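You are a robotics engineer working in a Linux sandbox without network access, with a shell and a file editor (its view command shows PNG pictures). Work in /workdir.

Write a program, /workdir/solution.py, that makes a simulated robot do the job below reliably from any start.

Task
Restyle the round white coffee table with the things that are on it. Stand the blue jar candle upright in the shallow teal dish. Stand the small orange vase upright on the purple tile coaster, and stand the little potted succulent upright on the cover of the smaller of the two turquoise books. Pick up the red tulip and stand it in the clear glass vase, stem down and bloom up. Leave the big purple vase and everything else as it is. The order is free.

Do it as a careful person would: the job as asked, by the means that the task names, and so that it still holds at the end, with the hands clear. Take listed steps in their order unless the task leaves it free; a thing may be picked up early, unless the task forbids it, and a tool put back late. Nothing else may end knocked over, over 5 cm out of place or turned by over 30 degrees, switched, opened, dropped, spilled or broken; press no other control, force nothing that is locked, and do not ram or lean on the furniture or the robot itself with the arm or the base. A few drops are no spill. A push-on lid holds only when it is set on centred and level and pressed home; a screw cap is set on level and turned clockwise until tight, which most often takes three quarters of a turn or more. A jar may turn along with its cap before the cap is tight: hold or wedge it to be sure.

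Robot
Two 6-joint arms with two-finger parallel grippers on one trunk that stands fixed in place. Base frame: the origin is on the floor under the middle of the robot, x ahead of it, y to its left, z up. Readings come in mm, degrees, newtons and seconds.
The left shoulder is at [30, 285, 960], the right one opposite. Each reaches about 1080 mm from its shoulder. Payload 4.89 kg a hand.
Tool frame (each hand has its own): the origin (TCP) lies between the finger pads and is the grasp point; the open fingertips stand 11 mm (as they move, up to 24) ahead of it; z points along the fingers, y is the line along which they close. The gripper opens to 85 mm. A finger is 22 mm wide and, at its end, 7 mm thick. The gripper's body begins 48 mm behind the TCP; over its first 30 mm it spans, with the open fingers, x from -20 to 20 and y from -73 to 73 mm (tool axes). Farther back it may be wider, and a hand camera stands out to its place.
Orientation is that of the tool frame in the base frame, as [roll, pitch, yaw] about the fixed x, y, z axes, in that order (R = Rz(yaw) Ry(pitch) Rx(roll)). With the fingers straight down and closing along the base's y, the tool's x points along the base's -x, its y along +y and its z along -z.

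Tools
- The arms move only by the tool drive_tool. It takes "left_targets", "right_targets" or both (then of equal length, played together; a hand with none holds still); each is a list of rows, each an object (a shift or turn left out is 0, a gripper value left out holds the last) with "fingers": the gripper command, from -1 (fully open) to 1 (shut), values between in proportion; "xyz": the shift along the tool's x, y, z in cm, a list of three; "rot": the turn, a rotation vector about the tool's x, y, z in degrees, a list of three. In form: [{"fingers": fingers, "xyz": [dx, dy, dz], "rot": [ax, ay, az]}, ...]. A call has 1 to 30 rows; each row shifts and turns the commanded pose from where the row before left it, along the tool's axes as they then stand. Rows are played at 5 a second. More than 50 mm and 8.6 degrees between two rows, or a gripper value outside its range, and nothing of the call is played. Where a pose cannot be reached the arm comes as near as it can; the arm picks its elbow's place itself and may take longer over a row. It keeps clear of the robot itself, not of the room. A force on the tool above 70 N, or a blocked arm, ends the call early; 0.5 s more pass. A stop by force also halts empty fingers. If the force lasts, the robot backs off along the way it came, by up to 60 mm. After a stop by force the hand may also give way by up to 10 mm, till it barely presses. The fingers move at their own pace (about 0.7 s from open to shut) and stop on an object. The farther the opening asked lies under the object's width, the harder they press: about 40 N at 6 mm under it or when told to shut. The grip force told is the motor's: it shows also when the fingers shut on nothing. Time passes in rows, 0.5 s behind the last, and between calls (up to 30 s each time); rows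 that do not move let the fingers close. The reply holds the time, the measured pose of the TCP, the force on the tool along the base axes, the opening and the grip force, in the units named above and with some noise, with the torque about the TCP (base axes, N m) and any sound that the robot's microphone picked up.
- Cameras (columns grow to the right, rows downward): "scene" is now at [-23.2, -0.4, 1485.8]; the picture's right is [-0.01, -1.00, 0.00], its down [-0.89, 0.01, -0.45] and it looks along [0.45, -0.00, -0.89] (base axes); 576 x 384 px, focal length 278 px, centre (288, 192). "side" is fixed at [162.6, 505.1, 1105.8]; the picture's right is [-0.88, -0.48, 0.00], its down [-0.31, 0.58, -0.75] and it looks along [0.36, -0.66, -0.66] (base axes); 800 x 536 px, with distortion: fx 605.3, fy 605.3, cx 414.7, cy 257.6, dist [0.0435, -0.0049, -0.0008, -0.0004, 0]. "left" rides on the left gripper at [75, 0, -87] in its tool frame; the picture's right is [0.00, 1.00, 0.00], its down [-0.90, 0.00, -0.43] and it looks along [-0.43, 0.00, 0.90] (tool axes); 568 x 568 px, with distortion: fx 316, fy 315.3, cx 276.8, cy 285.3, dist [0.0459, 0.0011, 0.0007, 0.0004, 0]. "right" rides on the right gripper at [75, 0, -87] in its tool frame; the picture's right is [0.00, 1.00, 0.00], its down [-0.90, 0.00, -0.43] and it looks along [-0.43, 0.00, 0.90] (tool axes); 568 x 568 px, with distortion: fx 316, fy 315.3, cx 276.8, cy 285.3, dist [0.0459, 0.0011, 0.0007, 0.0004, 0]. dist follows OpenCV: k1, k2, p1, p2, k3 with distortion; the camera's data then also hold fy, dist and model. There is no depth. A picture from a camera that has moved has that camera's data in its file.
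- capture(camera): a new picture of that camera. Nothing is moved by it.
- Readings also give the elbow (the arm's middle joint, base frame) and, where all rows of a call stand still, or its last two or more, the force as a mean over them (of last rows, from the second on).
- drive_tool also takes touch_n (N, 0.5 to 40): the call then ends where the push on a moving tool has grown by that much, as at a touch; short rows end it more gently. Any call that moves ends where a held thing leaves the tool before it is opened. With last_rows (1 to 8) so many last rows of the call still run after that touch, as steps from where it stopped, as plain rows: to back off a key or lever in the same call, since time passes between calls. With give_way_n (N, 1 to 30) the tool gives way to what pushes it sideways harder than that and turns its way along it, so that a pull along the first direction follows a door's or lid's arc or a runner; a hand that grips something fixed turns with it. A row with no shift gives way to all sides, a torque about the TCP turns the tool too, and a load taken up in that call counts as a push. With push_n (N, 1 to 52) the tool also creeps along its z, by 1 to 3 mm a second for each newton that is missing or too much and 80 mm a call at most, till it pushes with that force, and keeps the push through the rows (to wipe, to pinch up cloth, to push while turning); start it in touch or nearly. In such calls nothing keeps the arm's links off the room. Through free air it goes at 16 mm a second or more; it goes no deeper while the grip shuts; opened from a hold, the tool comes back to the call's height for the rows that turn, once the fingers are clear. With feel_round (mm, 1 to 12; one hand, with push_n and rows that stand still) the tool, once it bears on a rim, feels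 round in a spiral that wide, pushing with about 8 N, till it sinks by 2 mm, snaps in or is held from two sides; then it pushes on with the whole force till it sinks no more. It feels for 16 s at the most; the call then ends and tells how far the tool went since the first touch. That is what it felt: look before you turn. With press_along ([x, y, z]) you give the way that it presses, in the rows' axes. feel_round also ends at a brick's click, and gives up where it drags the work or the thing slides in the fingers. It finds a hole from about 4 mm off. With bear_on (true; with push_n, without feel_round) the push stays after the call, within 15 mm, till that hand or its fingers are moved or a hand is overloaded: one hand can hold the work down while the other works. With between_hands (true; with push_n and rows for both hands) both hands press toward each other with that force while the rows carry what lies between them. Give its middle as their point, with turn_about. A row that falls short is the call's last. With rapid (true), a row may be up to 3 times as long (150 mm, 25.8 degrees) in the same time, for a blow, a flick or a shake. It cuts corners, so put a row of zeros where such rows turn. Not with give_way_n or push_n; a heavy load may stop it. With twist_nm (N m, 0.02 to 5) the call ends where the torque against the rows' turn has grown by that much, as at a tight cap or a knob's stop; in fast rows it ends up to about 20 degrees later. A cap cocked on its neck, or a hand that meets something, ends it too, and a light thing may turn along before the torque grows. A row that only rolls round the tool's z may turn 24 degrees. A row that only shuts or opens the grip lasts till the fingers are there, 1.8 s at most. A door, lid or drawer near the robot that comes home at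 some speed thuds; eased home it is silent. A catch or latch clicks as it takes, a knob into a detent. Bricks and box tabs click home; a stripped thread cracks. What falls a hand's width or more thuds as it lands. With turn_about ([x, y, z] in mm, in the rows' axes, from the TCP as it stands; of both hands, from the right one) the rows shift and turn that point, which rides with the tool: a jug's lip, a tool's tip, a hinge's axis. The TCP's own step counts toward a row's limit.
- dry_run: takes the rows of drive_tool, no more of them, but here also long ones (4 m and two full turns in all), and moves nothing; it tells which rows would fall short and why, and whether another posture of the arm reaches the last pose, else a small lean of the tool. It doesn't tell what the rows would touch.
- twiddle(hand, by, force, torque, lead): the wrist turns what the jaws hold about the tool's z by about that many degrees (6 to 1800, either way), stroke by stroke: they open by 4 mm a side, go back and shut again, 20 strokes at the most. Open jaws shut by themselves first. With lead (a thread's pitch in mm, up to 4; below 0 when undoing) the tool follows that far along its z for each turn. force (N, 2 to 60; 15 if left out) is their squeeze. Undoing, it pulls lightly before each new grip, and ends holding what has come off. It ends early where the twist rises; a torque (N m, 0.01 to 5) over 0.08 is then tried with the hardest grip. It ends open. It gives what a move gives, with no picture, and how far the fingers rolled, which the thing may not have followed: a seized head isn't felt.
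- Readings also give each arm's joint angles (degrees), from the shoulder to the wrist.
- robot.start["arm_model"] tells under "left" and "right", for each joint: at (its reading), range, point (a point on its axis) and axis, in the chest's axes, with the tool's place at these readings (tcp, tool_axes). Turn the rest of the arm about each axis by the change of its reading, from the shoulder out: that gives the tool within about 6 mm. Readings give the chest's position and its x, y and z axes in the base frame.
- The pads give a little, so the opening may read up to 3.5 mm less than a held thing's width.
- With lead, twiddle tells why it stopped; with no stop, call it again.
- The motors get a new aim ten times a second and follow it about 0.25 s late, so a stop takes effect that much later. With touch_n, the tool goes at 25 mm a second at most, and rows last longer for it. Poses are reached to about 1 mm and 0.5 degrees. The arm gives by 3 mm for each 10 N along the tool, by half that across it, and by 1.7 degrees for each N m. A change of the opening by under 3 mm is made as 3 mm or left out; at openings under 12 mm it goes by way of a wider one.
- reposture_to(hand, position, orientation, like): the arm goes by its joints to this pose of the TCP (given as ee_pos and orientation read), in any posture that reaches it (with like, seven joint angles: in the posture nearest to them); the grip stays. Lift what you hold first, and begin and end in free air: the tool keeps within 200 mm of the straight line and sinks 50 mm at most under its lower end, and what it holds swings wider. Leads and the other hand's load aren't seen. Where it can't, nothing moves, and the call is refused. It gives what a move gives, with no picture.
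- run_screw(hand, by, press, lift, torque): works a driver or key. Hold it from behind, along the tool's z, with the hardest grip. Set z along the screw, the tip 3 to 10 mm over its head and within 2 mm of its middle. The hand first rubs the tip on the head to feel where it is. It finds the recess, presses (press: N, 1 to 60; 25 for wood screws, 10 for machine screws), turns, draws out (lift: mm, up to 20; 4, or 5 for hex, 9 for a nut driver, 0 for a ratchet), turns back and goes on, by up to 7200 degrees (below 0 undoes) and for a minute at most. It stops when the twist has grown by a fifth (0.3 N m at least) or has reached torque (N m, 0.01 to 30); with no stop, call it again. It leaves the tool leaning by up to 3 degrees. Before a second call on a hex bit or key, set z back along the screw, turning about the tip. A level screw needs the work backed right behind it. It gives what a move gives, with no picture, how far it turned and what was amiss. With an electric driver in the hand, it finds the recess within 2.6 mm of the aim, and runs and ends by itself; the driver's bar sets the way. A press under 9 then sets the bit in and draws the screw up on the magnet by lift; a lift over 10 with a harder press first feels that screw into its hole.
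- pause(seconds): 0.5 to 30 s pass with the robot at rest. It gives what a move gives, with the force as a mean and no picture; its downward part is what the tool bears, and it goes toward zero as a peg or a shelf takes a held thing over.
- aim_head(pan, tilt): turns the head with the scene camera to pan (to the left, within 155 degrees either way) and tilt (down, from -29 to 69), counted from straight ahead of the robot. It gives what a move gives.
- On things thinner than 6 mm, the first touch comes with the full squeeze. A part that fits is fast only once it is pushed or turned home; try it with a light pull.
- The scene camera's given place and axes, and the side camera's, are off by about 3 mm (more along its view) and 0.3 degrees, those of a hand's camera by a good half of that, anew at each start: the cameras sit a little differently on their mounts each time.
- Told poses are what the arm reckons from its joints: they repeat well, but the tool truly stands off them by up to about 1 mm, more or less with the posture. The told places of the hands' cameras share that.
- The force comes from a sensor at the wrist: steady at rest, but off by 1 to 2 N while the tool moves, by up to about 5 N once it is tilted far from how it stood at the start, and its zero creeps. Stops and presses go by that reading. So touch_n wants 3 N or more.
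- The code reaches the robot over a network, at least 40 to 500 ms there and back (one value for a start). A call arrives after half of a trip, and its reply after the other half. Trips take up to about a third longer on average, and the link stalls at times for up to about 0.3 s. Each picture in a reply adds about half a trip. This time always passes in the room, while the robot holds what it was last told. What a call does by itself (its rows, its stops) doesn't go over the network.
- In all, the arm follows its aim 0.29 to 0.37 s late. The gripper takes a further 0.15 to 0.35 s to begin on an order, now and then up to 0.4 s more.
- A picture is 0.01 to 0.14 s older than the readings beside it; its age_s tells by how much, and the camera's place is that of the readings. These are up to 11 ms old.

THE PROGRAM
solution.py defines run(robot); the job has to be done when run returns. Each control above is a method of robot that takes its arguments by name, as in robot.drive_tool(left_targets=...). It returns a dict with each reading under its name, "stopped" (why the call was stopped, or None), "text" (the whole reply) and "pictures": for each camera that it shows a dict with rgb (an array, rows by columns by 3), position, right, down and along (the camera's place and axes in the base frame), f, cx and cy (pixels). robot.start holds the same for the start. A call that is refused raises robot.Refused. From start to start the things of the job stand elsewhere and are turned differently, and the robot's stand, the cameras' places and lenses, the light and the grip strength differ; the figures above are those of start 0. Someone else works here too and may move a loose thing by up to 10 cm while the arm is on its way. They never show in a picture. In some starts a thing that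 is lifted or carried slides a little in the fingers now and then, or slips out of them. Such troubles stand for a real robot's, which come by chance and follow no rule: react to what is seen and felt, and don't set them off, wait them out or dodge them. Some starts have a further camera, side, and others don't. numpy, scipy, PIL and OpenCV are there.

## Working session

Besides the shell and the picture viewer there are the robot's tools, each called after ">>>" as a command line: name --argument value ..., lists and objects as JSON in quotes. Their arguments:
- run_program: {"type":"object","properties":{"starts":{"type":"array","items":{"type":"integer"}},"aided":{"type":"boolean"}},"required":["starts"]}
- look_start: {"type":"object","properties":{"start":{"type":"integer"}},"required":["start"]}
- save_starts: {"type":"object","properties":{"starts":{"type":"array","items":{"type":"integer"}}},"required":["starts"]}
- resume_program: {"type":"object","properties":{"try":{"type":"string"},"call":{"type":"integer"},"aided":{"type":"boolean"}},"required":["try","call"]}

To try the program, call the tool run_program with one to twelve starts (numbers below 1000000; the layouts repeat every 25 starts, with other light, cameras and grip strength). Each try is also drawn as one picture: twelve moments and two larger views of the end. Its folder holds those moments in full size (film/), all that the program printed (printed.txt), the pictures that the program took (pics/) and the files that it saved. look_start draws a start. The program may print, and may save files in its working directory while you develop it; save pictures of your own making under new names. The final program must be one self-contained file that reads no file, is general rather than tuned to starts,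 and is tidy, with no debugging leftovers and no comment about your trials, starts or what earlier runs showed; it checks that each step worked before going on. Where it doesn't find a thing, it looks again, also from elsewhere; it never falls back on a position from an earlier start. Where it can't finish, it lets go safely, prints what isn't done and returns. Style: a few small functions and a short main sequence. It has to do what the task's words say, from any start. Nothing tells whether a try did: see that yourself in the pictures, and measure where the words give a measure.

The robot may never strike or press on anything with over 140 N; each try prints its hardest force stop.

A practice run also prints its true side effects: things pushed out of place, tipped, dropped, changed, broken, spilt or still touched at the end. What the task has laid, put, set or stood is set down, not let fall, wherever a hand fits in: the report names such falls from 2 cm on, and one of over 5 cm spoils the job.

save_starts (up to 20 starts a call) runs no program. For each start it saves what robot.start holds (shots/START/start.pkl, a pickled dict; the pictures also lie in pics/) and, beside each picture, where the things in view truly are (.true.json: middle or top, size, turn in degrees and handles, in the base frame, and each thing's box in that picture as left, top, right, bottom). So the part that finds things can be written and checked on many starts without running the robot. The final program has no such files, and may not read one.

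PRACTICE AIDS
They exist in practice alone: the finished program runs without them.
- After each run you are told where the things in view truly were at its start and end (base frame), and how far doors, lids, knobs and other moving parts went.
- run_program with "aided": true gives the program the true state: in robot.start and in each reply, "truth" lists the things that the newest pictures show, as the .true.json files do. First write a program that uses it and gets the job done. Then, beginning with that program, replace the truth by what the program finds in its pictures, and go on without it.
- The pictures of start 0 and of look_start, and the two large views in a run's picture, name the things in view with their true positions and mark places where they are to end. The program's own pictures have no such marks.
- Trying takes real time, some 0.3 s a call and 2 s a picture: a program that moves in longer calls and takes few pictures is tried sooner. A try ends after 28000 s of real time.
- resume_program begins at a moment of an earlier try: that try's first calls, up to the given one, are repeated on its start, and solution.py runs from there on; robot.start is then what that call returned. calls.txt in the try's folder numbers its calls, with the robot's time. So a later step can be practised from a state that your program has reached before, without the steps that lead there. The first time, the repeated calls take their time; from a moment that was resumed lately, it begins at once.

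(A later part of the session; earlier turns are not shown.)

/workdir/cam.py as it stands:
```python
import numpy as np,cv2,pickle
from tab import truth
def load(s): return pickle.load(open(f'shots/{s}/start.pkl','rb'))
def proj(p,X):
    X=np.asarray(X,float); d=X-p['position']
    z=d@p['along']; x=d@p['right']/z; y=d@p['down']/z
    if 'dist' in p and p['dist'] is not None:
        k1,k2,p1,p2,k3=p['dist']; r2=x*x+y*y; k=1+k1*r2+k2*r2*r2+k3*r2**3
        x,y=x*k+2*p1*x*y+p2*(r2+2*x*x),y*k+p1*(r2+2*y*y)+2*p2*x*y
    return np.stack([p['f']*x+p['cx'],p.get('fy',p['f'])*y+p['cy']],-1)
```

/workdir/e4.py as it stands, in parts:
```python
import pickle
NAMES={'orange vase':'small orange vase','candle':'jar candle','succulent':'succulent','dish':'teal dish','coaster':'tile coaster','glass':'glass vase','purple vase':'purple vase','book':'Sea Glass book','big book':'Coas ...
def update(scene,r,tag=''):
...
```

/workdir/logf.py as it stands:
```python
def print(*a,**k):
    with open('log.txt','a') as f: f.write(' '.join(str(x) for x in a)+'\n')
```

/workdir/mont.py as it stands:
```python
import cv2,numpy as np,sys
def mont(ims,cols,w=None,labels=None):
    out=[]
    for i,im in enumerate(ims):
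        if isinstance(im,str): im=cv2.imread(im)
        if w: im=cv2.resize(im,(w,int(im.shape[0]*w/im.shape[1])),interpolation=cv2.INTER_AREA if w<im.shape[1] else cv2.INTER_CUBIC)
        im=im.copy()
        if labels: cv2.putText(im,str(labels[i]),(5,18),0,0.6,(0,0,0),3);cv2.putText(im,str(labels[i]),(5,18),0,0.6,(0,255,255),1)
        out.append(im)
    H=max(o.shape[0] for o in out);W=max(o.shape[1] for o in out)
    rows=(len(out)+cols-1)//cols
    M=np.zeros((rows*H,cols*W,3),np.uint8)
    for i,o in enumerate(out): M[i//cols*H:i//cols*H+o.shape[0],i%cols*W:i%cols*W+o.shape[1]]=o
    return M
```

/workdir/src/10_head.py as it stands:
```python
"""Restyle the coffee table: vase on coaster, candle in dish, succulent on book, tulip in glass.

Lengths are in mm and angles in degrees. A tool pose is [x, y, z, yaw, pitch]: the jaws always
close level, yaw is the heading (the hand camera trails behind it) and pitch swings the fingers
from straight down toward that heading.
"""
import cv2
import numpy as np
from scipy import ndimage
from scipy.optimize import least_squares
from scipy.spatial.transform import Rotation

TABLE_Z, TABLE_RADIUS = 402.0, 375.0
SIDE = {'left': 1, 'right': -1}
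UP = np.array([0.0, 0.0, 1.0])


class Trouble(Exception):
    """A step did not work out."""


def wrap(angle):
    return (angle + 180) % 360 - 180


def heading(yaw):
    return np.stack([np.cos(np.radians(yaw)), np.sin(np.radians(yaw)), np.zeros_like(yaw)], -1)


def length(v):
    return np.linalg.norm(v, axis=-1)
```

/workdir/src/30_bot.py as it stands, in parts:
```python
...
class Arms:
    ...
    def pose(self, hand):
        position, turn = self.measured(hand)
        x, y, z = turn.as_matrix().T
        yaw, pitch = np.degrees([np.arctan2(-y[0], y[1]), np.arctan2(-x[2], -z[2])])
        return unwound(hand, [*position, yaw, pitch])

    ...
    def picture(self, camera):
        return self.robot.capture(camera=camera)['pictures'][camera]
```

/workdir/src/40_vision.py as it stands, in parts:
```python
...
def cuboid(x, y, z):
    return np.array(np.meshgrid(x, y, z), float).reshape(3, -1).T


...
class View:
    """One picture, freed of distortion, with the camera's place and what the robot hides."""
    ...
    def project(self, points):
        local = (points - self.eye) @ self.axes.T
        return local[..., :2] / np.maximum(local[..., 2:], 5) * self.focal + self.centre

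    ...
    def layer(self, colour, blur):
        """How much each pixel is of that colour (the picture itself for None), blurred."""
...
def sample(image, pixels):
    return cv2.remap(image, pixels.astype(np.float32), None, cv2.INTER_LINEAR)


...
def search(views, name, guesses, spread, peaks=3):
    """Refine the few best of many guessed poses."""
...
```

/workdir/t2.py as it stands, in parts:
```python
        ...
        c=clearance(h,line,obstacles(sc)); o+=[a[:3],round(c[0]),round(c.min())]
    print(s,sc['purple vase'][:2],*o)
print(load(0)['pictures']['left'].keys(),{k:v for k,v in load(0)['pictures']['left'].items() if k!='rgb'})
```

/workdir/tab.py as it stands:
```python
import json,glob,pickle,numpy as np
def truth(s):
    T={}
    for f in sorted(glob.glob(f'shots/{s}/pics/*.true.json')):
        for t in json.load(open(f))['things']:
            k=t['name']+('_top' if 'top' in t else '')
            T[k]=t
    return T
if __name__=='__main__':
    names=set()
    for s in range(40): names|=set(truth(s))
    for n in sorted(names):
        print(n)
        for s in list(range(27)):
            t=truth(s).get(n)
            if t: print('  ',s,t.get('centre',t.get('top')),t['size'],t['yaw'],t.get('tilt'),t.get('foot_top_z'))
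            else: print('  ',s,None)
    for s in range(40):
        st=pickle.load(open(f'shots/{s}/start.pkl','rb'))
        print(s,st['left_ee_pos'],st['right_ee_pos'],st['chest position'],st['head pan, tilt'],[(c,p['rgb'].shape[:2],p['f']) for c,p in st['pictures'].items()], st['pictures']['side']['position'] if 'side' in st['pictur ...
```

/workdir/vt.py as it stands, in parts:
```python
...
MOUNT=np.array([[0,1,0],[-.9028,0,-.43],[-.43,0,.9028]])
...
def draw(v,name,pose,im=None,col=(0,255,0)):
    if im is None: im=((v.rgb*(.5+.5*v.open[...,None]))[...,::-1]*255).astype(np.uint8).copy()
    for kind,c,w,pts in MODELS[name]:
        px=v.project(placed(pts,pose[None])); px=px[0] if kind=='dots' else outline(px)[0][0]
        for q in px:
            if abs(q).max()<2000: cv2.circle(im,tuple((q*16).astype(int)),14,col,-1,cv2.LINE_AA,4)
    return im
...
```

View /workdir/v/a.png

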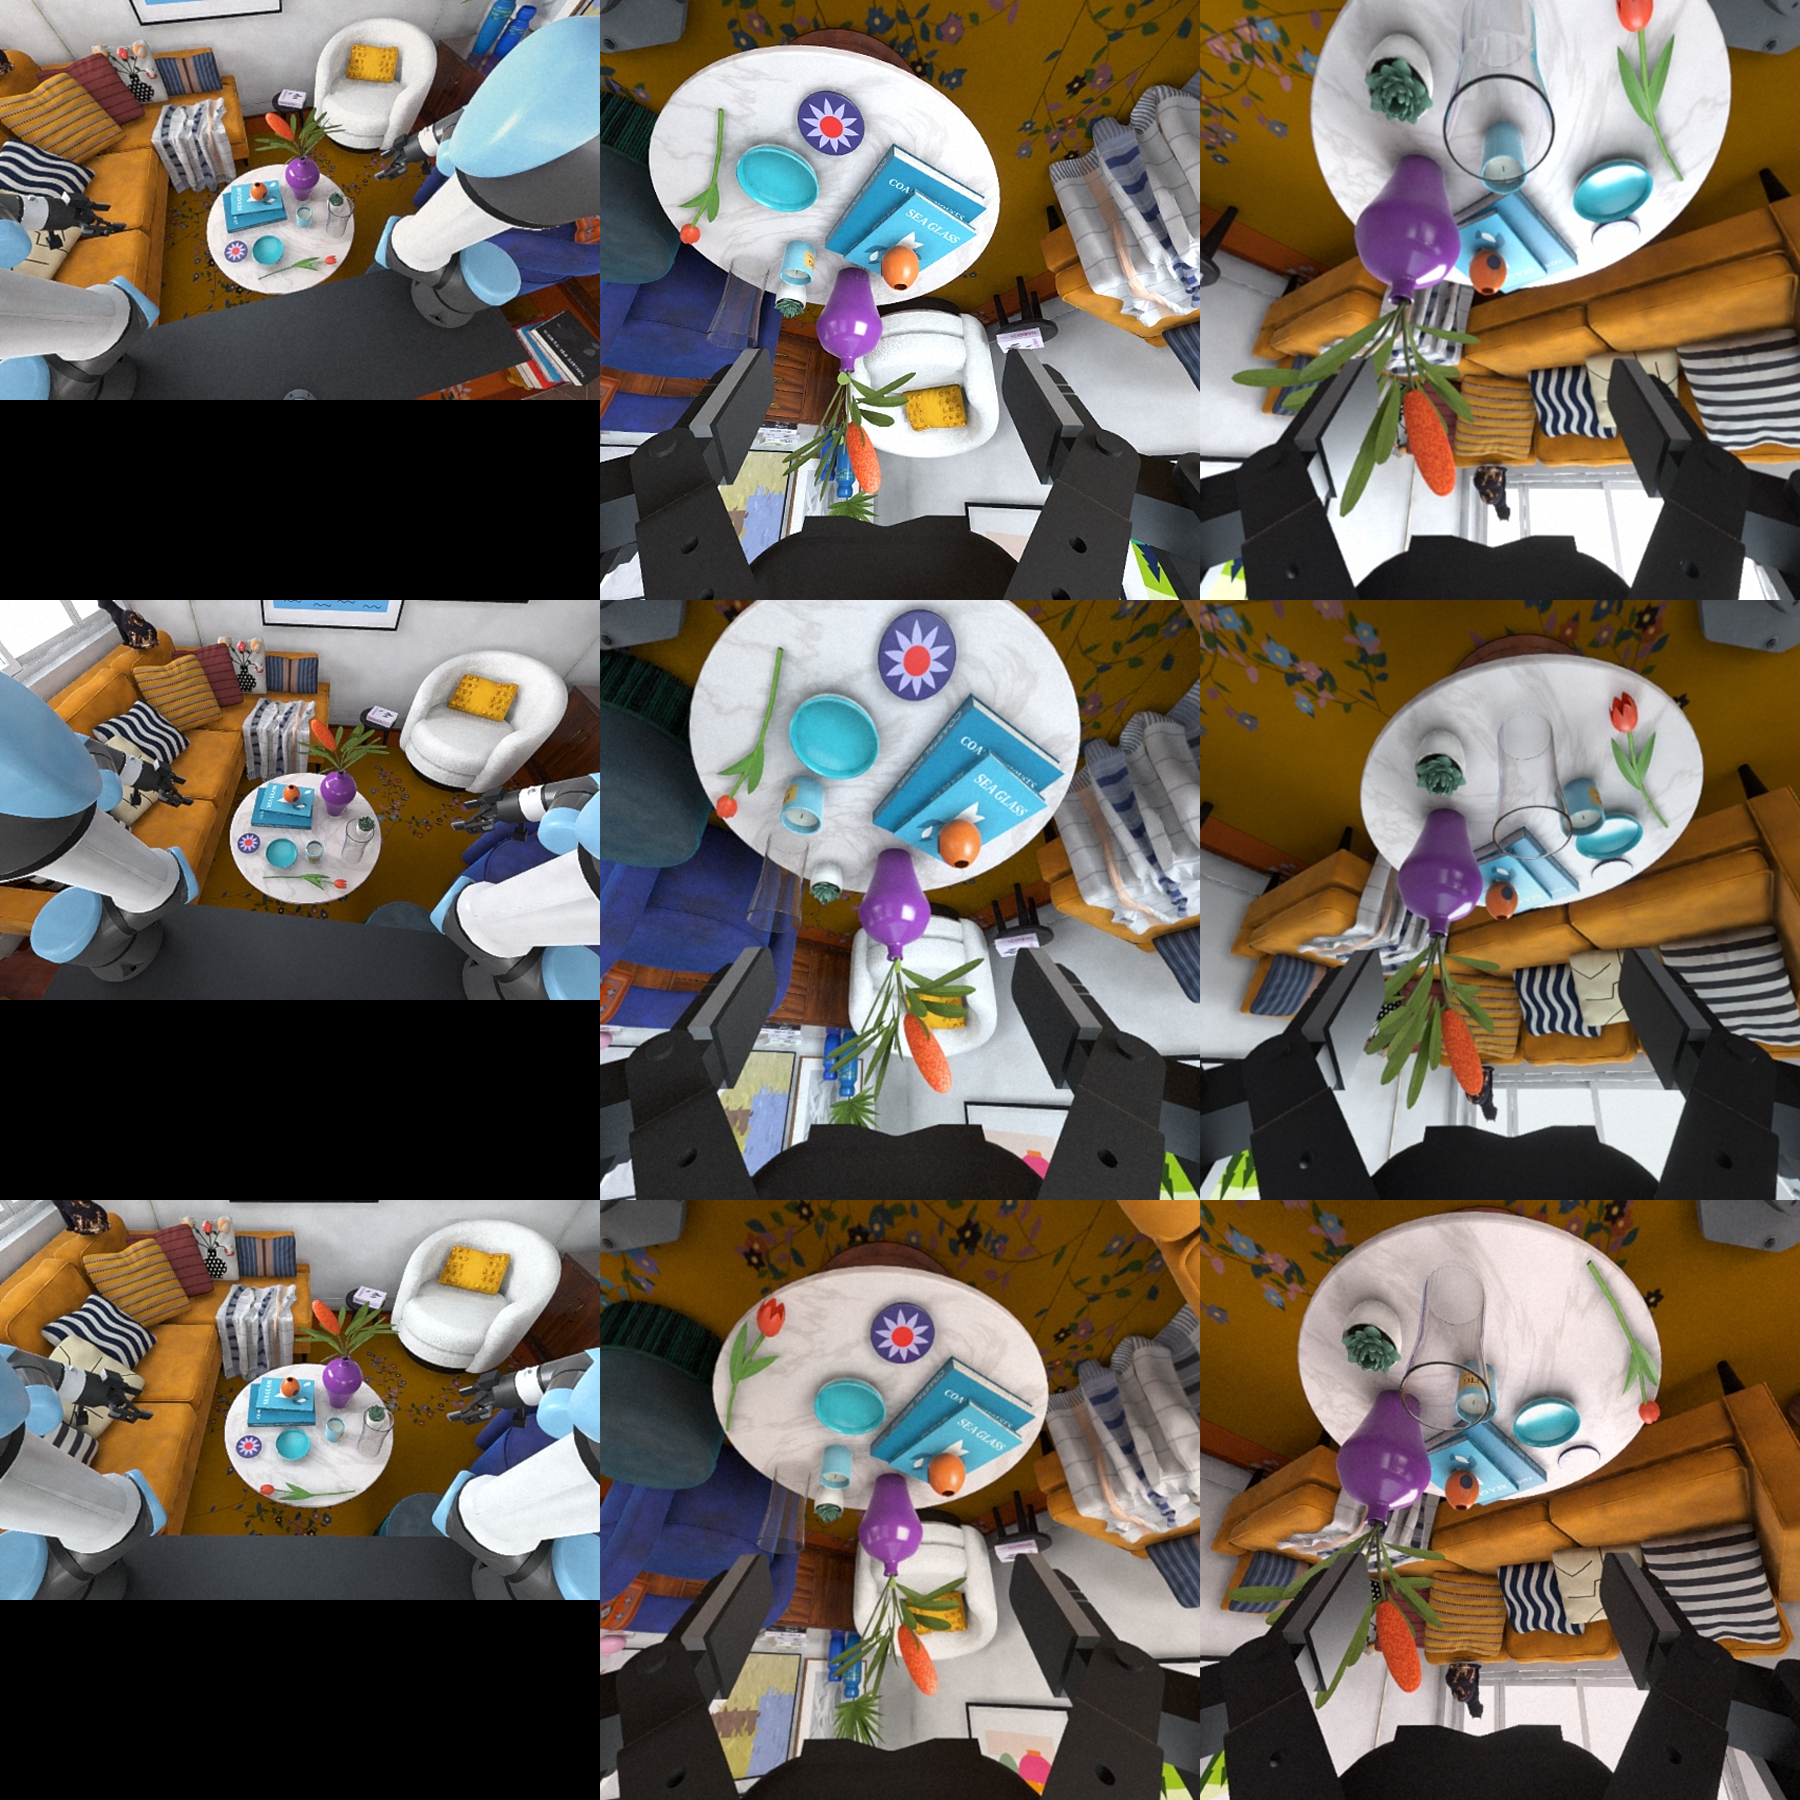

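```bash
cd /workdir && cat > vt3.py <<'E'
from vt import *
O=[];R_=[]
for s in range(40):
    st=load(s)
    for h in SIDE:
        p=st['pictures'][h]; R=Rotation.from_euler('xyz',st[h+'_orientation'],degrees=True).as_matrix()
        eye=R.T@(p['position']-st[h+'_ee_pos']); ax=np.array([p['right'],p['down'],p['along']])@R
        v=View(p,eye,ax)
        b,sc=search([v],'pads',np.c_[cuboid(*[np.arange(-4,5,2)]*3),np.zeros((125,3))],[1.5,1.5,1.5,0,0,0],1)
        R_.append([*eye,*ax[2]*100,*b[:3],sc*100,st[h+'_gripper_width']])
        if s<3: O.append(draw(v,'pads',b)[300:520,40:240]);O.append(draw(v,'pads',b)[300:520,330:530])
R_=np.array(R_); print(R_.mean(0),R_.std(0)); print(R_[:16])
cv2.imwrite('v/a.png',mont(O[:8],4,480))
E
python3 vt3.py
```

```text
[ 74.9   0.  -87.4 -43.    0.   90.3  -2.7  -0.6   3.1  50.7  85.2] [0.9 0.7 0.3 0.1 0.1 0.  2.5 1.9 2.6 4.2 0.1]
[[ 75.9   0.2 -87.1 -43.    0.   90.3  -0.3   0.8   5.1  47.7  85. ]
 [ 75.9  -0.7 -87.6 -43.   -0.   90.3  -2.6  -2.    4.3  56.9  85. ]
 [ 76.    0.7 -87.  -43.   -0.   90.3   0.2  -0.   -0.8  54.1  85.2]
 [ 75.9   1.  -87.8 -42.9  -0.   90.3   1.1   2.5   0.7  55.9  85.2]
 [ 74.6  -0.8 -87.6 -42.9  -0.1  90.3  -2.    0.7   1.6  48.5  85.3]
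 [ 74.3  -1.1 -87.8 -43.   -0.   90.3  -4.9   0.    2.2  49.8  85.3]
 [ 74.2   0.4 -86.9 -42.9   0.1  90.3  -1.6   0.1   2.9  52.5  85.2]
 [ 74.1   1.  -87.6 -42.9   0.1  90.3  -6.    0.5   5.3  42.3  85.2]
 [ 74.3  -0.6 -87.1 -42.9   0.1  90.3  -5.7   3.    5.9  49.4  85.2]
 [ 74.2  -0.3 -87.6 -43.    0.   90.3  -6.2  -3.7   7.4  50.1  85.2]
 [ 74.7  -0.8 -87.2 -43.1  -0.   90.2  -4.   -0.8   3.3  55.8  85.3]
 [ 74.6  -1.3 -87.8 -43.1  -0.   90.2  -5.9  -4.3   5.1  47.5  85.3]
 [ 74.3  -0.2 -87.2 -42.9   0.   90.3  -2.1   2.3   1.4  56.5  85.2]
 [ 74.   -0.3 -87.6 -42.9   0.1  90.3  -3.6  -3.6   0.3  51.9  85.2]
 [ 75.8   0.5 -87.1 -42.8   0.1  90.4  -5.7  -2.2   6.5  52.2  85.3]
 [ 75.8   0.7 -87.8 -42.9   0.1  90.3  -3.2  -1.2   3.   43.3  85.3]]
```

View /workdir/v/a.png

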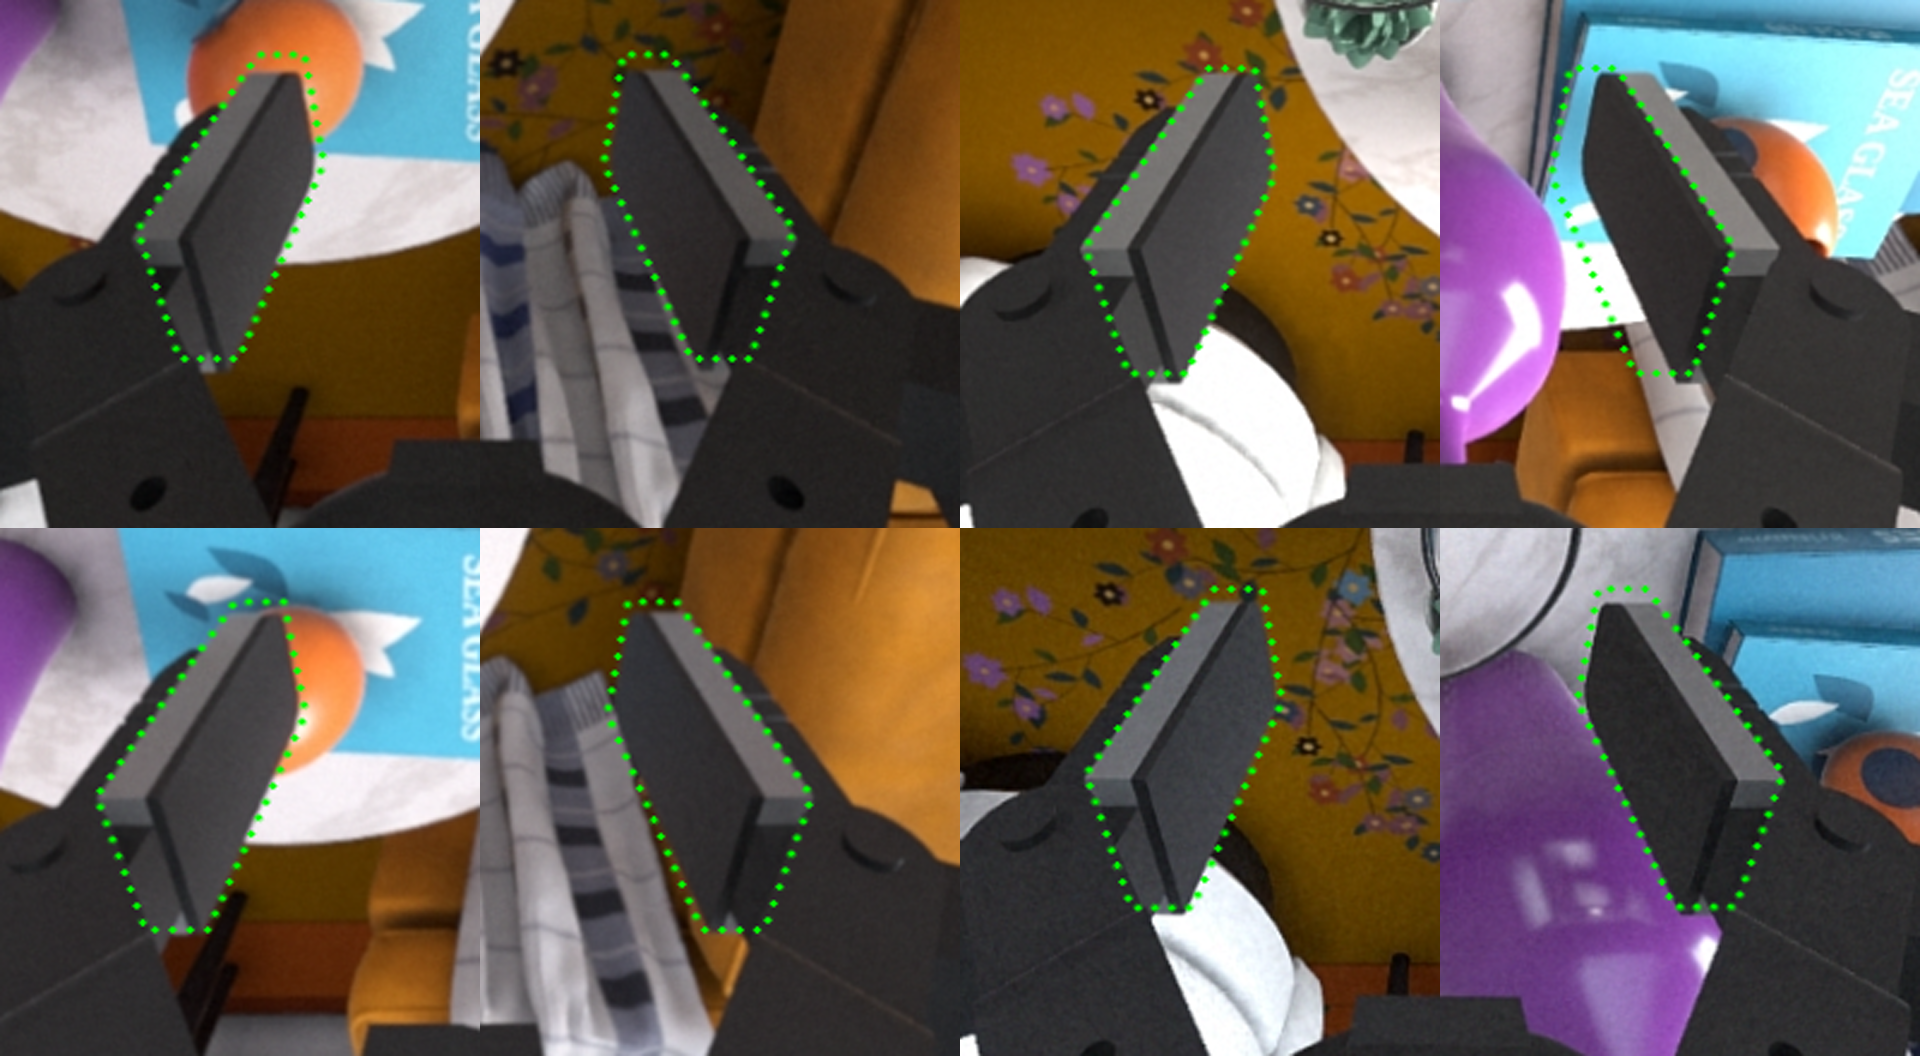

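```bash
cd /workdir && cat > vt3.py <<'E'
from vt import *
SH=np.arange(-5,5.01,.1)
def curve(v):
    grey=np.sqrt(v.layer(None,0.8).mean(-1))
    y=np.arange(-62,62.01,.1); z=np.arange(-28,10,1.)
    pts=np.stack(np.broadcast_arrays(11.,y[None],z[:,None]),-1)
    g=np.tanh(np.gradient(sample(grey,v.project(pts)),axis=1)*150)
    return np.array([-(g[:,620+k+380:620+k+550]*g[:,620+k-380:620+k-550:-1]).mean() for k in range(-50,51)])
for d in sorted(glob.glob('runs/008_start*')):
    D=pickle.load(open(d+'/survey.pkl','rb')); s=int(d[-2:]); st=load(s); o=[]
    for h in SIDE:
        for p,r in ((D['start'][h],st),(D[h],D['reply'])):
            R=Rotation.from_euler('xyz',r[h+'_orientation'],degrees=True).as_matrix()
            eye=R.T@(p['position']-r[h+'_ee_pos']); ax=np.array([p['right'],p['down'],p['along']])@R
            c=curve(View(p,np.array([75,0,-87.]),MOUNT)); o+=[eye,'%.1f (%.2f)'%(SH[c.argmax()],c.max())]
        o.append('|')
    print(s,*o)
for d in sorted(glob.glob('runs/00[567]_start*'))[:8]:
    for h in SIDE:
        o=[]
        for f in sorted(glob.glob(d+f'/*_{h}_*[94][05].pkl')):
            c=curve(View(pickle.load(open(f,'rb'))[0],np.array([75,0,-87.]),MOUNT)); o.append('%.1f (%.2f)'%(SH[c.argmax()],c.max()))
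        print(d[-7:],h,*o)
E
python3 vt3.py
```

```text
25 [ 74.2   0.3 -86.8] -1.5 (0.15) [ 75.1   0.8 -87. ] -1.5 (0.17) | [ 73.6  -0.4 -87.7] 0.1 (0.13) [ 73.8  -1.9 -87.6] -0.0 (0.18) |
26 [ 75.6   0.5 -87.3] -1.1 (0.20) [ 75.4  -0.4 -87.7] -1.1 (0.19) | [ 75.9   0.4 -87.5] 0.9 (0.14) [ 75.1   0.9 -88.6] 0.9 (0.21) |
27 [ 75.4   0.7 -87. ] -1.8 (0.21) [ 75.9   0.2 -87.4] -1.9 (0.21) | [ 75.    1.1 -87.6] -0.0 (0.14) [ 74.4   0.3 -87.1] -0.0 (0.17) |
28 [ 74.7  -0.4 -87.1] 0.6 (0.21) [ 74.6  -0.1 -87. ] 0.6 (0.16) | [ 74.2  -0.4 -87.6] 3.3 (0.13) [ 75.2  -1.4 -87.4] 3.3 (0.23) |
29 [ 75.8  -0.8 -87.3] 0.8 (0.19) [ 75.   -0.8 -87.1] 0.7 (0.18) | [ 76.1  -0.7 -88.1] -0.3 (0.12) [ 75.7  -0.9 -88.6] -0.3 (0.21) |
30 [ 75.7   0.5 -87. ] 0.1 (0.19) [ 76.   -0.3 -87.8] 0.1 (0.17) | [ 76.2   1.2 -87.9] 1.8 (0.14) [ 74.1   1.6 -87.4] 1.8 (0.20) |
31 [ 76.1   0.9 -87.1] -0.0 (0.20) [ 76.   -0.4 -87.6] -0.1 (0.19) | [ 76.2   1.1 -87.8] -0.8 (0.17) [ 74.1   1.6 -87.2] -0.8 (0.19) |
32 [ 74.    0.3 -87.3] 0.5 (0.19) [ 75.    1.1 -87.1] 0.4 (0.18) | [ 73.8   0.6 -87.7] -0.2 (0.15) [ 73.8  -0.7 -87. ] -0.2 (0.21) |
33 [ 74.2   0.4 -87.2] -0.4 (0.16) [ 75.7   0.9 -87.3] -0.4 (0.17) | [ 74.3   0.7 -88.1] -2.6 (0.14) [ 73.5  -0.2 -87.1] -2.6 (0.23) |
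34 [ 74.6  -0.4 -87.4] -0.5 (0.19) [ 74.8   0.2 -87.1] -0.5 (0.21) | [ 73.9  -0.4 -87.6] 0.9 (0.11) [ 74.5  -1.1 -87.6] 0.9 (0.20) |
35 [ 74.9   0.7 -87. ] 0.1 (0.15) [ 75.7   0.6 -87.7] 0.2 (0.18) | [ 74.9   1.2 -87.7] -0.7 (0.14) [ 73.4  -0.2 -87.1] -0.7 (0.21) |
36 [ 75.4  -0.1 -87.2] -1.5 (0.19) [ 75.5  -0.5 -87.7] -1.6 (0.16) | [ 76.2  -0.1 -87.5] 1.8 (0.16) [ 75.2   0.7 -88.3] 1.8 (0.24) |
_start1 left -0.5 (0.17) -0.5 (0.20) -0.5 (0.19)
_start1 right 1.5 (0.19) 1.5 (0.20) 1.5 (0.21) 1.5 (0.20)
start10 left -0.0 (0.19) -0.0 (0.17) -0.0 (0.18) -0.0 (0.19) -0.0 (0.19) -0.0 (0.21) -0.0 (0.25)
start10 right 0.3 (0.22) 0.3 (0.20) 0.3 (0.22) 0.3 (0.21) 0.3 (0.22) 0.3 (0.20)
_start2 left 1.3 (0.17) 1.3 (0.19) 1.3 (0.23) 1.3 (0.25)
_start2 right 0.9 (0.20) 0.9 (0.18)
_start3 left -0.4 (0.17) -0.4 (0.18) -0.4 (0.14) -0.4 (0.18)
_start3 right 1.5 (0.21) 1.4 (0.19)
_start4 left 1.1 (0.21) 1.1 (0.23) 1.1 (0.18) 1.1 (0.18)
_start4 right -0.4 (0.23) -0.4 (0.22)
_start5 left 0.1 (0.17) 0.1 (0.20) 0.1 (0.16) 0.1 (0.20) 0.1 (0.23)
_start5 right -0.5 (0.21) -0.5 (0.19)
_start7 left 0.2 (0.23) 0.2 (0.24) 0.2 (0.20) 0.2 (0.21)
_start7 right -0.2 (0.21) -0.2 (0.22) -0.2 (0.20)
_start8 left 1.0 (0.22) 1.0 (0.25)
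_start8 right -0.9 (0.22) -0.9 (0.22) -0.9 (0.21) -0.9 (0.19)
```

```bash
cd /workdir
cat > src/40_vision.py <<'E'
# ---------------------------------------------------------------- seeing

def lathe(profile, middle):
    """Points on a turned shape, from (height, radius) pairs."""
    around = heading(np.arange(0, 360, 12.0))
    return np.vstack([radius * around + (height - middle) * UP for height, radius in profile])


def cuboid(x, y, z):
    return np.array(np.meshgrid(x, y, z), float).reshape(3, -1).T


def strand(corners, count):
    """Points along a line through (x, z) corners."""
    x, z = np.array(corners, float).T
    along = np.linspace(z[0], z[-1], count)
    return np.stack([np.interp(along, z, x), np.zeros(count), along], -1)


# Colours as ranges of hue, saturation and value.
COLOURS = {
    'orange': ((12, 33), (0.42, 2), (0.25, 2)), 'red': ((-14, 13), (0.38, 2), (0.2, 2)),
    'violet': ((222, 268), (0.13, 2), (0.1, 2)), 'purple': ((268, 312), (0.3, 2), (0.1, 2)),
    'teal': ((174, 192), (0.33, 2), (0.25, 2)), 'cover': ((190, 208), (0.42, 2), (0.25, 2)),
    'blue': ((186, 214), (0.14, 0.56), (0.3, 2)), 'green': ((68, 118), (0.27, 2), (0.15, 2)),
    'sage': ((112, 182), (0.1, 0.6), (-1, 0.62)), 'white': ((-200, 200), (-1, 0.19), (0.36, 2)),
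    'dark': ((-200, 200), (-1, 2), (-1, 0.36)),
}
EGG = [(0, 22), (8, 30.5), (18, 37), (30, 41.3), (40, 42.5), (52, 41.3), (64, 38), (76, 32.5),
       (86, 25), (96, 15)]
POT = [(0, 31), (8, 35.5), (38, 40.5), (65, 41.3)]
STEM = [(2, -180), (-6, -130), (-11, -80), (-13, -30), (-12, 20), (-6, 70), (1, 120)]
# Each thing is a list of parts around its middle: (kind, colour, weight, points). An 'area' is a
# convex patch of that colour, an 'edge' only has to stand out, and 'dots' lie on the colour.
MODELS = {
    'table': [('area', 'white', 1, lathe([(0, TABLE_RADIUS)], 0))],
    'purple vase': [('area', 'purple', 1, lathe([(0, 41), (150, 79), (185, 85), (212, 76),
                                                 (238, 35)], 138))],
    'big book': [('area', 'cover', 1, cuboid([-147.5, 147.5], [-112.5, 112.5], [17]))],
    'book': [('area', 'cover', 1, cuboid([-125, 125], [-90, 90], [9])),
             ('edge', None, 1, cuboid([-125, 125], [-90, 90], [9]))],
    'dish': [('area', 'teal', 1, lathe([(18, 68), (30, 71)], 15.5))],
    'coaster': [('area', 'violet', 2, lathe([(0, 53.5), (12, 53.5)], 6)),
                ('area', 'red', 1, lathe([(12, 16)], 6))],
    'glass': [('dots', 'wire', 1, lathe([(219, 53.5)], 110))],
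    'orange vase': [('area', 'orange', 1, lathe(EGG, 48))],
    'candle': [('area', 'blue', 2, lathe([(0, 36), (4, 38), (85, 38)], 42.5)),
               ('edge', None, 1, lathe([(85, 34)], 42.5))],
    'succulent': [('area', 'sage', 1, lathe([(69, 28), (73, 34), (88, 21), (102, 7)], 52.5)),
                  ('edge', None, 2, lathe(POT, 52.5)),
                  ('area', 'dark', 1, lathe([(65, 37.5), (88, 21), (102, 7)], 52.5))],
    'tulip': [('area', 'red', 1, lathe([(120, 4), (128, 14), (146, 19.5), (162, 18), (178, 10)], 0)),
              ('dots', 'green', 2, strand(STEM, 40)),
              ('dots', 'green', 0.4, np.vstack([strand([(-20, 0), (-27, 50), (-28, 100)], 8),
                                                strand([(0, 25), (16, 50), (28, 75)], 8)]))],
}


def band(values, low, high, soft):
    return np.clip(np.minimum(values - low, high - values) / soft + 0.5, 0, 1)


class View:
    """One picture, freed of distortion, with the camera's place and what the robot hides."""

    def __init__(self, picture, eye, axes):
        self.eye, self.axes, self.layers = eye, axes, {}
        self.focal = np.array([picture['f'], picture.get('fy', picture['f'])])
        self.centre = np.array([picture['cx'], picture['cy']]) - 0.5
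        matrix = np.vstack([np.column_stack([np.diag(self.focal), self.centre]), UP])
        lens = np.array(picture.get('dist', np.zeros(5)), float)
        self.rgb = cv2.undistort(picture['rgb'], matrix, lens).astype(np.float32) / 255
        filled = cv2.undistort(np.ones(self.rgb.shape[:2], np.float32), matrix, lens)
        self.open = cv2.erode(filled, np.ones((9, 9)), borderValue=0)

    def project(self, points):
        local = (points - self.eye) @ self.axes.T
        return local[..., :2] / np.maximum(local[..., 2:], 5) * self.focal + self.centre

    def scale(self, point):
        """Pixels to the millimetre at that point."""
        return self.focal[0] / length(point - self.eye)

    def hide(self, points):
        """Leave the convex shape with these corners out of account."""
        points = points[(points - self.eye) @ self.axes[2] > 10]
        if len(points):
            cv2.fillConvexPoly(self.open, cv2.convexHull(self.project(points).astype(np.int32)), 0)

    def layer(self, colour, blur):
        """How much each pixel is of that colour (the picture itself for None), blurred."""
        if (colour, blur) not in self.layers:
            if blur:
                image = cv2.GaussianBlur(self.layer(colour, 0), (0, 0), blur)
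            elif colour is None:
                image = self.rgb
            elif colour == 'wire':
                grey = cv2.GaussianBlur(self.rgb.max(-1), (0, 0), 0.6)
                filled = cv2.morphologyEx(grey, cv2.MORPH_CLOSE, np.ones((9, 9)))
                image = np.clip(2.5 * (filled - grey) / (filled + 0.15), 0, 1)
            else:
                hsv = cv2.cvtColor(cv2.GaussianBlur(self.rgb, (0, 0), 0.6), cv2.COLOR_RGB2HSV)
                (low, high), saturation, value = COLOURS[colour]
                image = (band(abs(wrap(hsv[..., 0] - (low + high) / 2)), -9, (high - low) / 2, 4)
                         * band(hsv[..., 1], *saturation, 0.1) * band(hsv[..., 2], *value, 0.12))
            self.layers[colour, blur] = image
        return self.layers[colour, blur]


def sample(image, pixels):
    return cv2.remap(image, pixels.astype(np.float32), None, cv2.INTER_LINEAR)


def off_centre(picture):
    """How far a hand camera truly sits to the side, from the mirror line of the open fingers."""
    view = View(picture, CAMERA_PLACE, CAMERA_AXES)
    sides = np.broadcast_arrays(11.0, np.arange(-620, 621) / 10, np.arange(-28.0, 10)[:, None])
    grey = sample(np.sqrt(view.layer(None, 0.8).mean(-1)), view.project(np.stack(sides, -1)))
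    slope = np.tanh(150 * np.gradient(grey, axis=1))
    middles, finger = np.arange(560, 681), np.arange(380, 550)
    likeness = [-(slope[:, middle + finger] * slope[:, middle - finger]).mean() for middle in middles]
    return (620 - middles[np.argmax(likeness)]) / 10


def outline(pixels, count=48):
    """Evenly spaced points, with outward normals, on the convex hull of each set of pixels."""
    ways = heading(np.arange(0, 360, 7.5))[:, :2].astype(np.float32)
    rows = np.arange(len(pixels))[:, None]
    corners = pixels[rows, (ways @ pixels.astype(np.float32).transpose(0, 2, 1)).argmax(-1)]
    sides = np.roll(corners, -1, 1) - corners
    sizes = length(sides) + 1e-6
    ends = np.cumsum(sizes, 1)
    marks = ends[:, -1:] * (np.arange(count) + 0.5) / count
    k = (ends[:, None, :] < marks[:, :, None]).sum(-1)
    along = sides[rows, k] / sizes[rows, k, None]
    points = corners[rows, k] + along * (marks - ends[rows, k] + sizes[rows, k])[..., None]
    return points, along[..., ::-1] * [1, -1]


def part_evidence(view, kind, colour, pixels, blur):
    """How well the picture bears out a part at each of its test points, and those points."""
    if kind == 'dots':
        return sample(view.layer(colour, blur), pixels) * max(1, blur / 2), pixels
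    points, normals = outline(pixels)
    inner, outer = points - 1.2 * blur * normals, points + 1.2 * blur * normals
    step = length(sample(view.layer(None, blur), inner) - sample(view.layer(None, blur), outer))
    edge = step / (step + 0.1)
    if kind == 'edge':
        return edge, points
    layer, core = view.layer(colour, blur), 0.65 * points + 0.35 * points.mean(1, keepdims=True)
    inside = sample(layer, inner)
    return 0.6 * (inside - sample(layer, outer)) + 0.25 * sample(layer, core) + 0.4 * edge * inside, points


def turn_of(pose):
    return Rotation.from_euler('xyz', pose[..., 3:], degrees=True).as_matrix()


def placed(points, pose):
    """A thing's own points in the base frame; its pose is [x, y, z, roll, pitch, yaw]."""
    return pose[..., None, :3] + points @ np.swapaxes(turn_of(pose), -1, -2)


def match(views, name, poses, grain):
    """How well the thing fits the pictures at each pose, from 0 to about 1; near views count most."""
    total, seen, most = 0, 0, 0
    for view in views:
        scale = view.scale(poses[:, :3].mean(0))
        blur = float(0.8 * 2 ** np.round(np.log2(max(grain * scale / 0.8, 1))))
        most = max(most, scale * sum(part[2] for part in MODELS[name]))
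        for kind, colour, weight, points in MODELS[name]:
            evidence, at = part_evidence(view, kind, colour, view.project(placed(points, poses)), blur)
            visible = sample(view.open, at)
            total = total + scale * weight * (evidence * visible).mean(1)
            seen = seen + scale * weight * visible.mean(1)
    return total / (seen + 0.1 * most)


def likeliest(views, name, poses, keep=900):
    """The poses at which the pictures show most of the thing's colours."""
    total = np.zeros(len(poses))
    for first in range(0, len(poses), 20000):
        for kind, colour, weight, points in MODELS[name]:
            few = points[np.linspace(0, len(points) - 1, 12).astype(int)]
            few = placed(few if kind == 'dots' else (few + points.mean(0)) / 2, poses[first:first + 20000])
            for view in views if colour else []:
                total[first:first + 20000] += weight * sample(view.layer(colour, 3.2), view.project(few)).mean(1)
    return poses[np.argsort(-total)[:keep]]


def refine(views, name, pose, spread, grains=(6, 6, 3, 3, 3, 1.5, 1.5, 0.7, 0.7, 0.7)):
    """The best pose near this one, by the cross-entropy method, and how well it fits."""
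    rng, spread = np.random.default_rng(0), np.array(spread, float)
    count = 30 * np.count_nonzero(spread)
    best, covariance = np.array(pose, float), np.diag(spread ** 2)
    for grain in grains:
        poses = rng.multivariate_normal(best, covariance, count)
        poses[:, spread == 0], poses[0] = best[spread == 0], best
        scores = match(views, name, poses, grain)
        elite = poses[np.argsort(-scores)[:count // 7]]
        best = (elite[0] + elite.mean(0)) / 2
        covariance = 0.35 * covariance + 0.9 * np.cov(elite.T)
    return best, match(views, name, best[None], grains[-1])[0]


def search(views, name, guesses, spread, peaks=3):
    """Refine the few best of many guessed poses."""
    guesses = likeliest(views, name, guesses)
    scores, results = match(views, name, guesses, 6), []
    for _ in range(peaks):
        top = guesses[scores.argmax()]
        results.append(refine(views, name, top, spread))
        scores[length(guesses[:, :3] - top[:3]) + length(wrap(guesses[:, 3:] - top[3:])) < 25] = -1
    return max(results, key=lambda result: result[1])


def grid(centre, radius, step, z, turns=((0, 0, 0),)):
    """Poses on a level disc, with each of the given turns."""
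    steps = np.arange(-(radius // step), radius // step + 1) * step
    spots = cuboid(steps, steps, [0])
    spots = spots[length(spots) <= radius] + [centre[0], centre[1], z]
    return np.vstack([np.hstack([spots, np.tile(turn, (len(spots), 1))]) for turn in turns])
E
cat >> src/10_head.py <<'E'
E
python3 - <<'E'
s=open('/workdir/src/10_head.py').read()
s=s.replace("UP = np.array([0.0, 0.0, 1.0])\n","""UP = np.array([0.0, 0.0, 1.0])
# A hand camera in its tool's frame: its place, and the picture's right, down and view direction.
CAMERA_PLACE = np.array([75.0, 0.0, -87.0])
CAMERA_AXES = np.array([[0.0, 1.0, 0.0], [-0.9028, 0.0, -0.43], [-0.43, 0.0, 0.9028]])
""").replace("from scipy import ndimage\nfrom scipy.optimize import least_squares\n","")
open('/workdir/src/10_head.py','w').write(s)
E
cat > vt.py <<'E'
exec(''.join(open(f'src/{n}.py').read() for n in ('10_head','20_plan','40_vision')))
import pickle,glob,time,sys
from cam import load,truth
from mont import mont
np.set_printoptions(suppress=True,precision=1,linewidth=200)
NAMES={'orange vase':'small orange vase','candle':'jar candle','succulent':'succulent','dish':'teal dish','coaster':'tile coaster','glass':'glass vase','purple vase':'purple vase','book':'Sea Glass book','big book':'Coastal Houses book','tulip':'red tulip'}
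def mkview(p,hand=False,shift=None):
    axes=np.array([p['right'],p['down'],p['along']]); v=View(p,p['position'].copy(),axes)
    if hand:
        R=axes.T@CAMERA_AXES; tcp=p['position']-R@CAMERA_PLACE
        v.eye=v.eye+R[:,1]*(off_centre(p) if shift is None else shift)
        for s in (-1,1):
            v.hide(tcp+cuboid([-13,13],[s*41,s*57],[-30,13])@R.T); v.hide(tcp+cuboid([-20,22],[s*36,s*78],[-75,-22])@R.T)
        v.hide(tcp+cuboid([-30,22],[-45,45],[-75,-48])@R.T)
    return v
def tpos(T,name):
    t=next((x for x in T if x['name']==NAMES[name] and 'centre' in x),None)
    if t is None: return None
    c=np.array(t['centre'],float); c[2]=np.mean(t['foot_top_z']); return np.r_[c,0,0,t['yaw']]
def draw(v,name,pose,im=None,col=(0,255,0)):
    if im is None: im=((v.rgb*(.5+.5*v.open[...,None]))[...,::-1]*255).astype(np.uint8).copy()
    for kind,c,w,pts in MODELS[name]:
        px=v.project(placed(pts,pose[None])); px=px[0] if kind=='dots' else outline(px)[0][0]
        for q in px:
            if abs(q).max()<2000: cv2.circle(im,tuple((q*16).astype(int)),12,col,-1,cv2.LINE_AA,4)
    return im
E
cat > vt4.py <<'E'
from vt import *
E_={}; O=[];L=[]
for d in sorted(glob.glob('runs/00[56]_start*')):
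    for f in sorted(glob.glob(d+'/*_[94][05].pkl')):
        p,T,r=pickle.load(open(f,'rb')); b=f.split('/')[-1][3:-4].split('_'); name=' '.join(b[1:-1])
        if len(sys.argv)>1 and name[0] not in sys.argv[1]: continue
        c=tpos(T,name); v=mkview(p,True)
        best,sc=search([v],name,grid(c[:3]+[13,-21,0],120,10,c[2]),[5,5,0,0,0,0]); e=best[:3]-c[:3]
        E_.setdefault((name,b[-1]),[]).append((e@p['right'],e@np.cross(p['right'],UP),sc*100))
        if abs(e).max()>4: O.append(draw(v,name,best));L.append(d[-2:]+name)
for k in sorted(E_): print(k); print(np.array(E_[k]).T)
if O: cv2.imwrite('v/a.png',mont(O[:8],4,480,L))
E
time python3 vt4.py
```

```text
('candle', '45')
[[-0.4  1.7  0.8  1.2  0.3  0.7 -0.  -0.9 -1.3 -1.9]
 [-2.1  1.6  0.4  2.2 -0.8 -0.2  2.4  1.9 -0.8 -1.9]
 [50.9 63.3 69.1 59.  60.9 44.8 49.8 59.3 46.9 50.6]]
('candle', '90')
[[ 0.7  2.1  0.7  1.1  0.3  1.   0.4  0.4 -0.8 -1.  -0.8]
 [-1.6  1.4  0.1  1.8 -0.6 -0.4  1.9  2.6  1.4 -1.9 -0.9]
 [39.7 53.7 53.5 47.4 50.6 38.3 45.5 36.6 49.6 43.6 45.6]]
('orange vase', '45')
[[ 1.8 -1.1  1.2 -0.   0.5  0.9 -0.6  1.9 -0.8]
 [ 3.3  3.1  4.1  1.8  2.1  6.2  3.7  2.   2. ]
 [60.2 62.7 67.7 74.9 76.9 72.9 73.  65.8 74.2]]
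('orange vase', '90')
[[ 4.3  2.  -2.6 -1.1  0.8 -0.   0.5  0.6 -0.9  1.5 -0.5]
 [ 0.2  3.5  1.   2.9  4.2  2.5  2.   6.3  3.6  1.6  2.6]
 [58.9 56.8 76.5 65.4 65.3 71.5 70.5 69.4 71.  65.  67.4]]
('succulent', '45')
[[ 0.1 -1.9 -3.  -1.3 -0.3 -0.7 -2.1 -2.8  0.3 -2.8  1.   1.4]
 [ 2.5 10.7 10.   9.1 -1.2  2.9  3.6  5.1  1.5  4.   3.1  3.4]
 [45.3 44.8 44.7 43.1 44.2 45.  45.4 46.  46.5 43.3 45.9 44.5]]
('succulent', '90')
[[ 0.5 -0.4 -1.2 -0.3 -0.  -2.1 -2.6 -0.7  1.8 -0.2 -1.8  2.4  0.4]
 [ 2.  -0.3 -1.7  7.6 -2.  -2.3 -5.9 -7.3  2.8  2.5  2.4  1.6  1. ]
 [48.2 45.5 45.3 38.8 46.1 41.  41.8 41.9 41.4 40.9 47.2 50.1 47.8]]
real	0m11.088s
user	0m11.393s
sys	0m0.404s
```

```bash
cd /workdir && python3 vt4.py s >/dev/null; cat > vt5.py <<'E'
from vt import *
O=[];L=[]
F=[f for d in sorted(glob.glob('runs/00[56]_start*')) for f in sorted(glob.glob(d+'/*succulent_45.pkl'))]
parts=MODELS['succulent']
for f in [F[i] for i in (1,2,3,7,9,11)]:
    p,T,r=pickle.load(open(f,'rb')); name='succulent'; c=tpos(T,name); v=mkview(p,True)
    a=np.cross(p['right'],UP); u,w=np.meshgrid(np.arange(-8,8.1,.5),np.arange(-16,16.1,1.))
    poses=c+np.c_[u.reshape(-1,1)*p['right']+w.reshape(-1,1)*a,np.zeros((u.size,3))]
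    best,sc=search([v],name,grid(c[:3]+[13,-21,0],120,10,c[2]),[5,5,0,0,0,0])
    O.append(draw(v,name,best)[110:470,100:460]);L.append('')
    for ps in [[q] for q in parts]+[parts]:
        MODELS['succulent']=ps; S=match([v],name,poses,.7).reshape(u.shape); k=S.argmax()
        im=cv2.applyColorMap(((S-S.min())/np.ptp(S)*255).astype(np.uint8),cv2.COLORMAP_JET); O.append(im);L.append('%.1f %.0f %.2f-%.2f'%(u.flat[k],w.flat[k],S.min(),S.max()))
    MODELS['succulent']=parts
cv2.imwrite('v/a.png',mont(O,5,300,L))
E
python3 vt5.py
```

```text
(no output)
```

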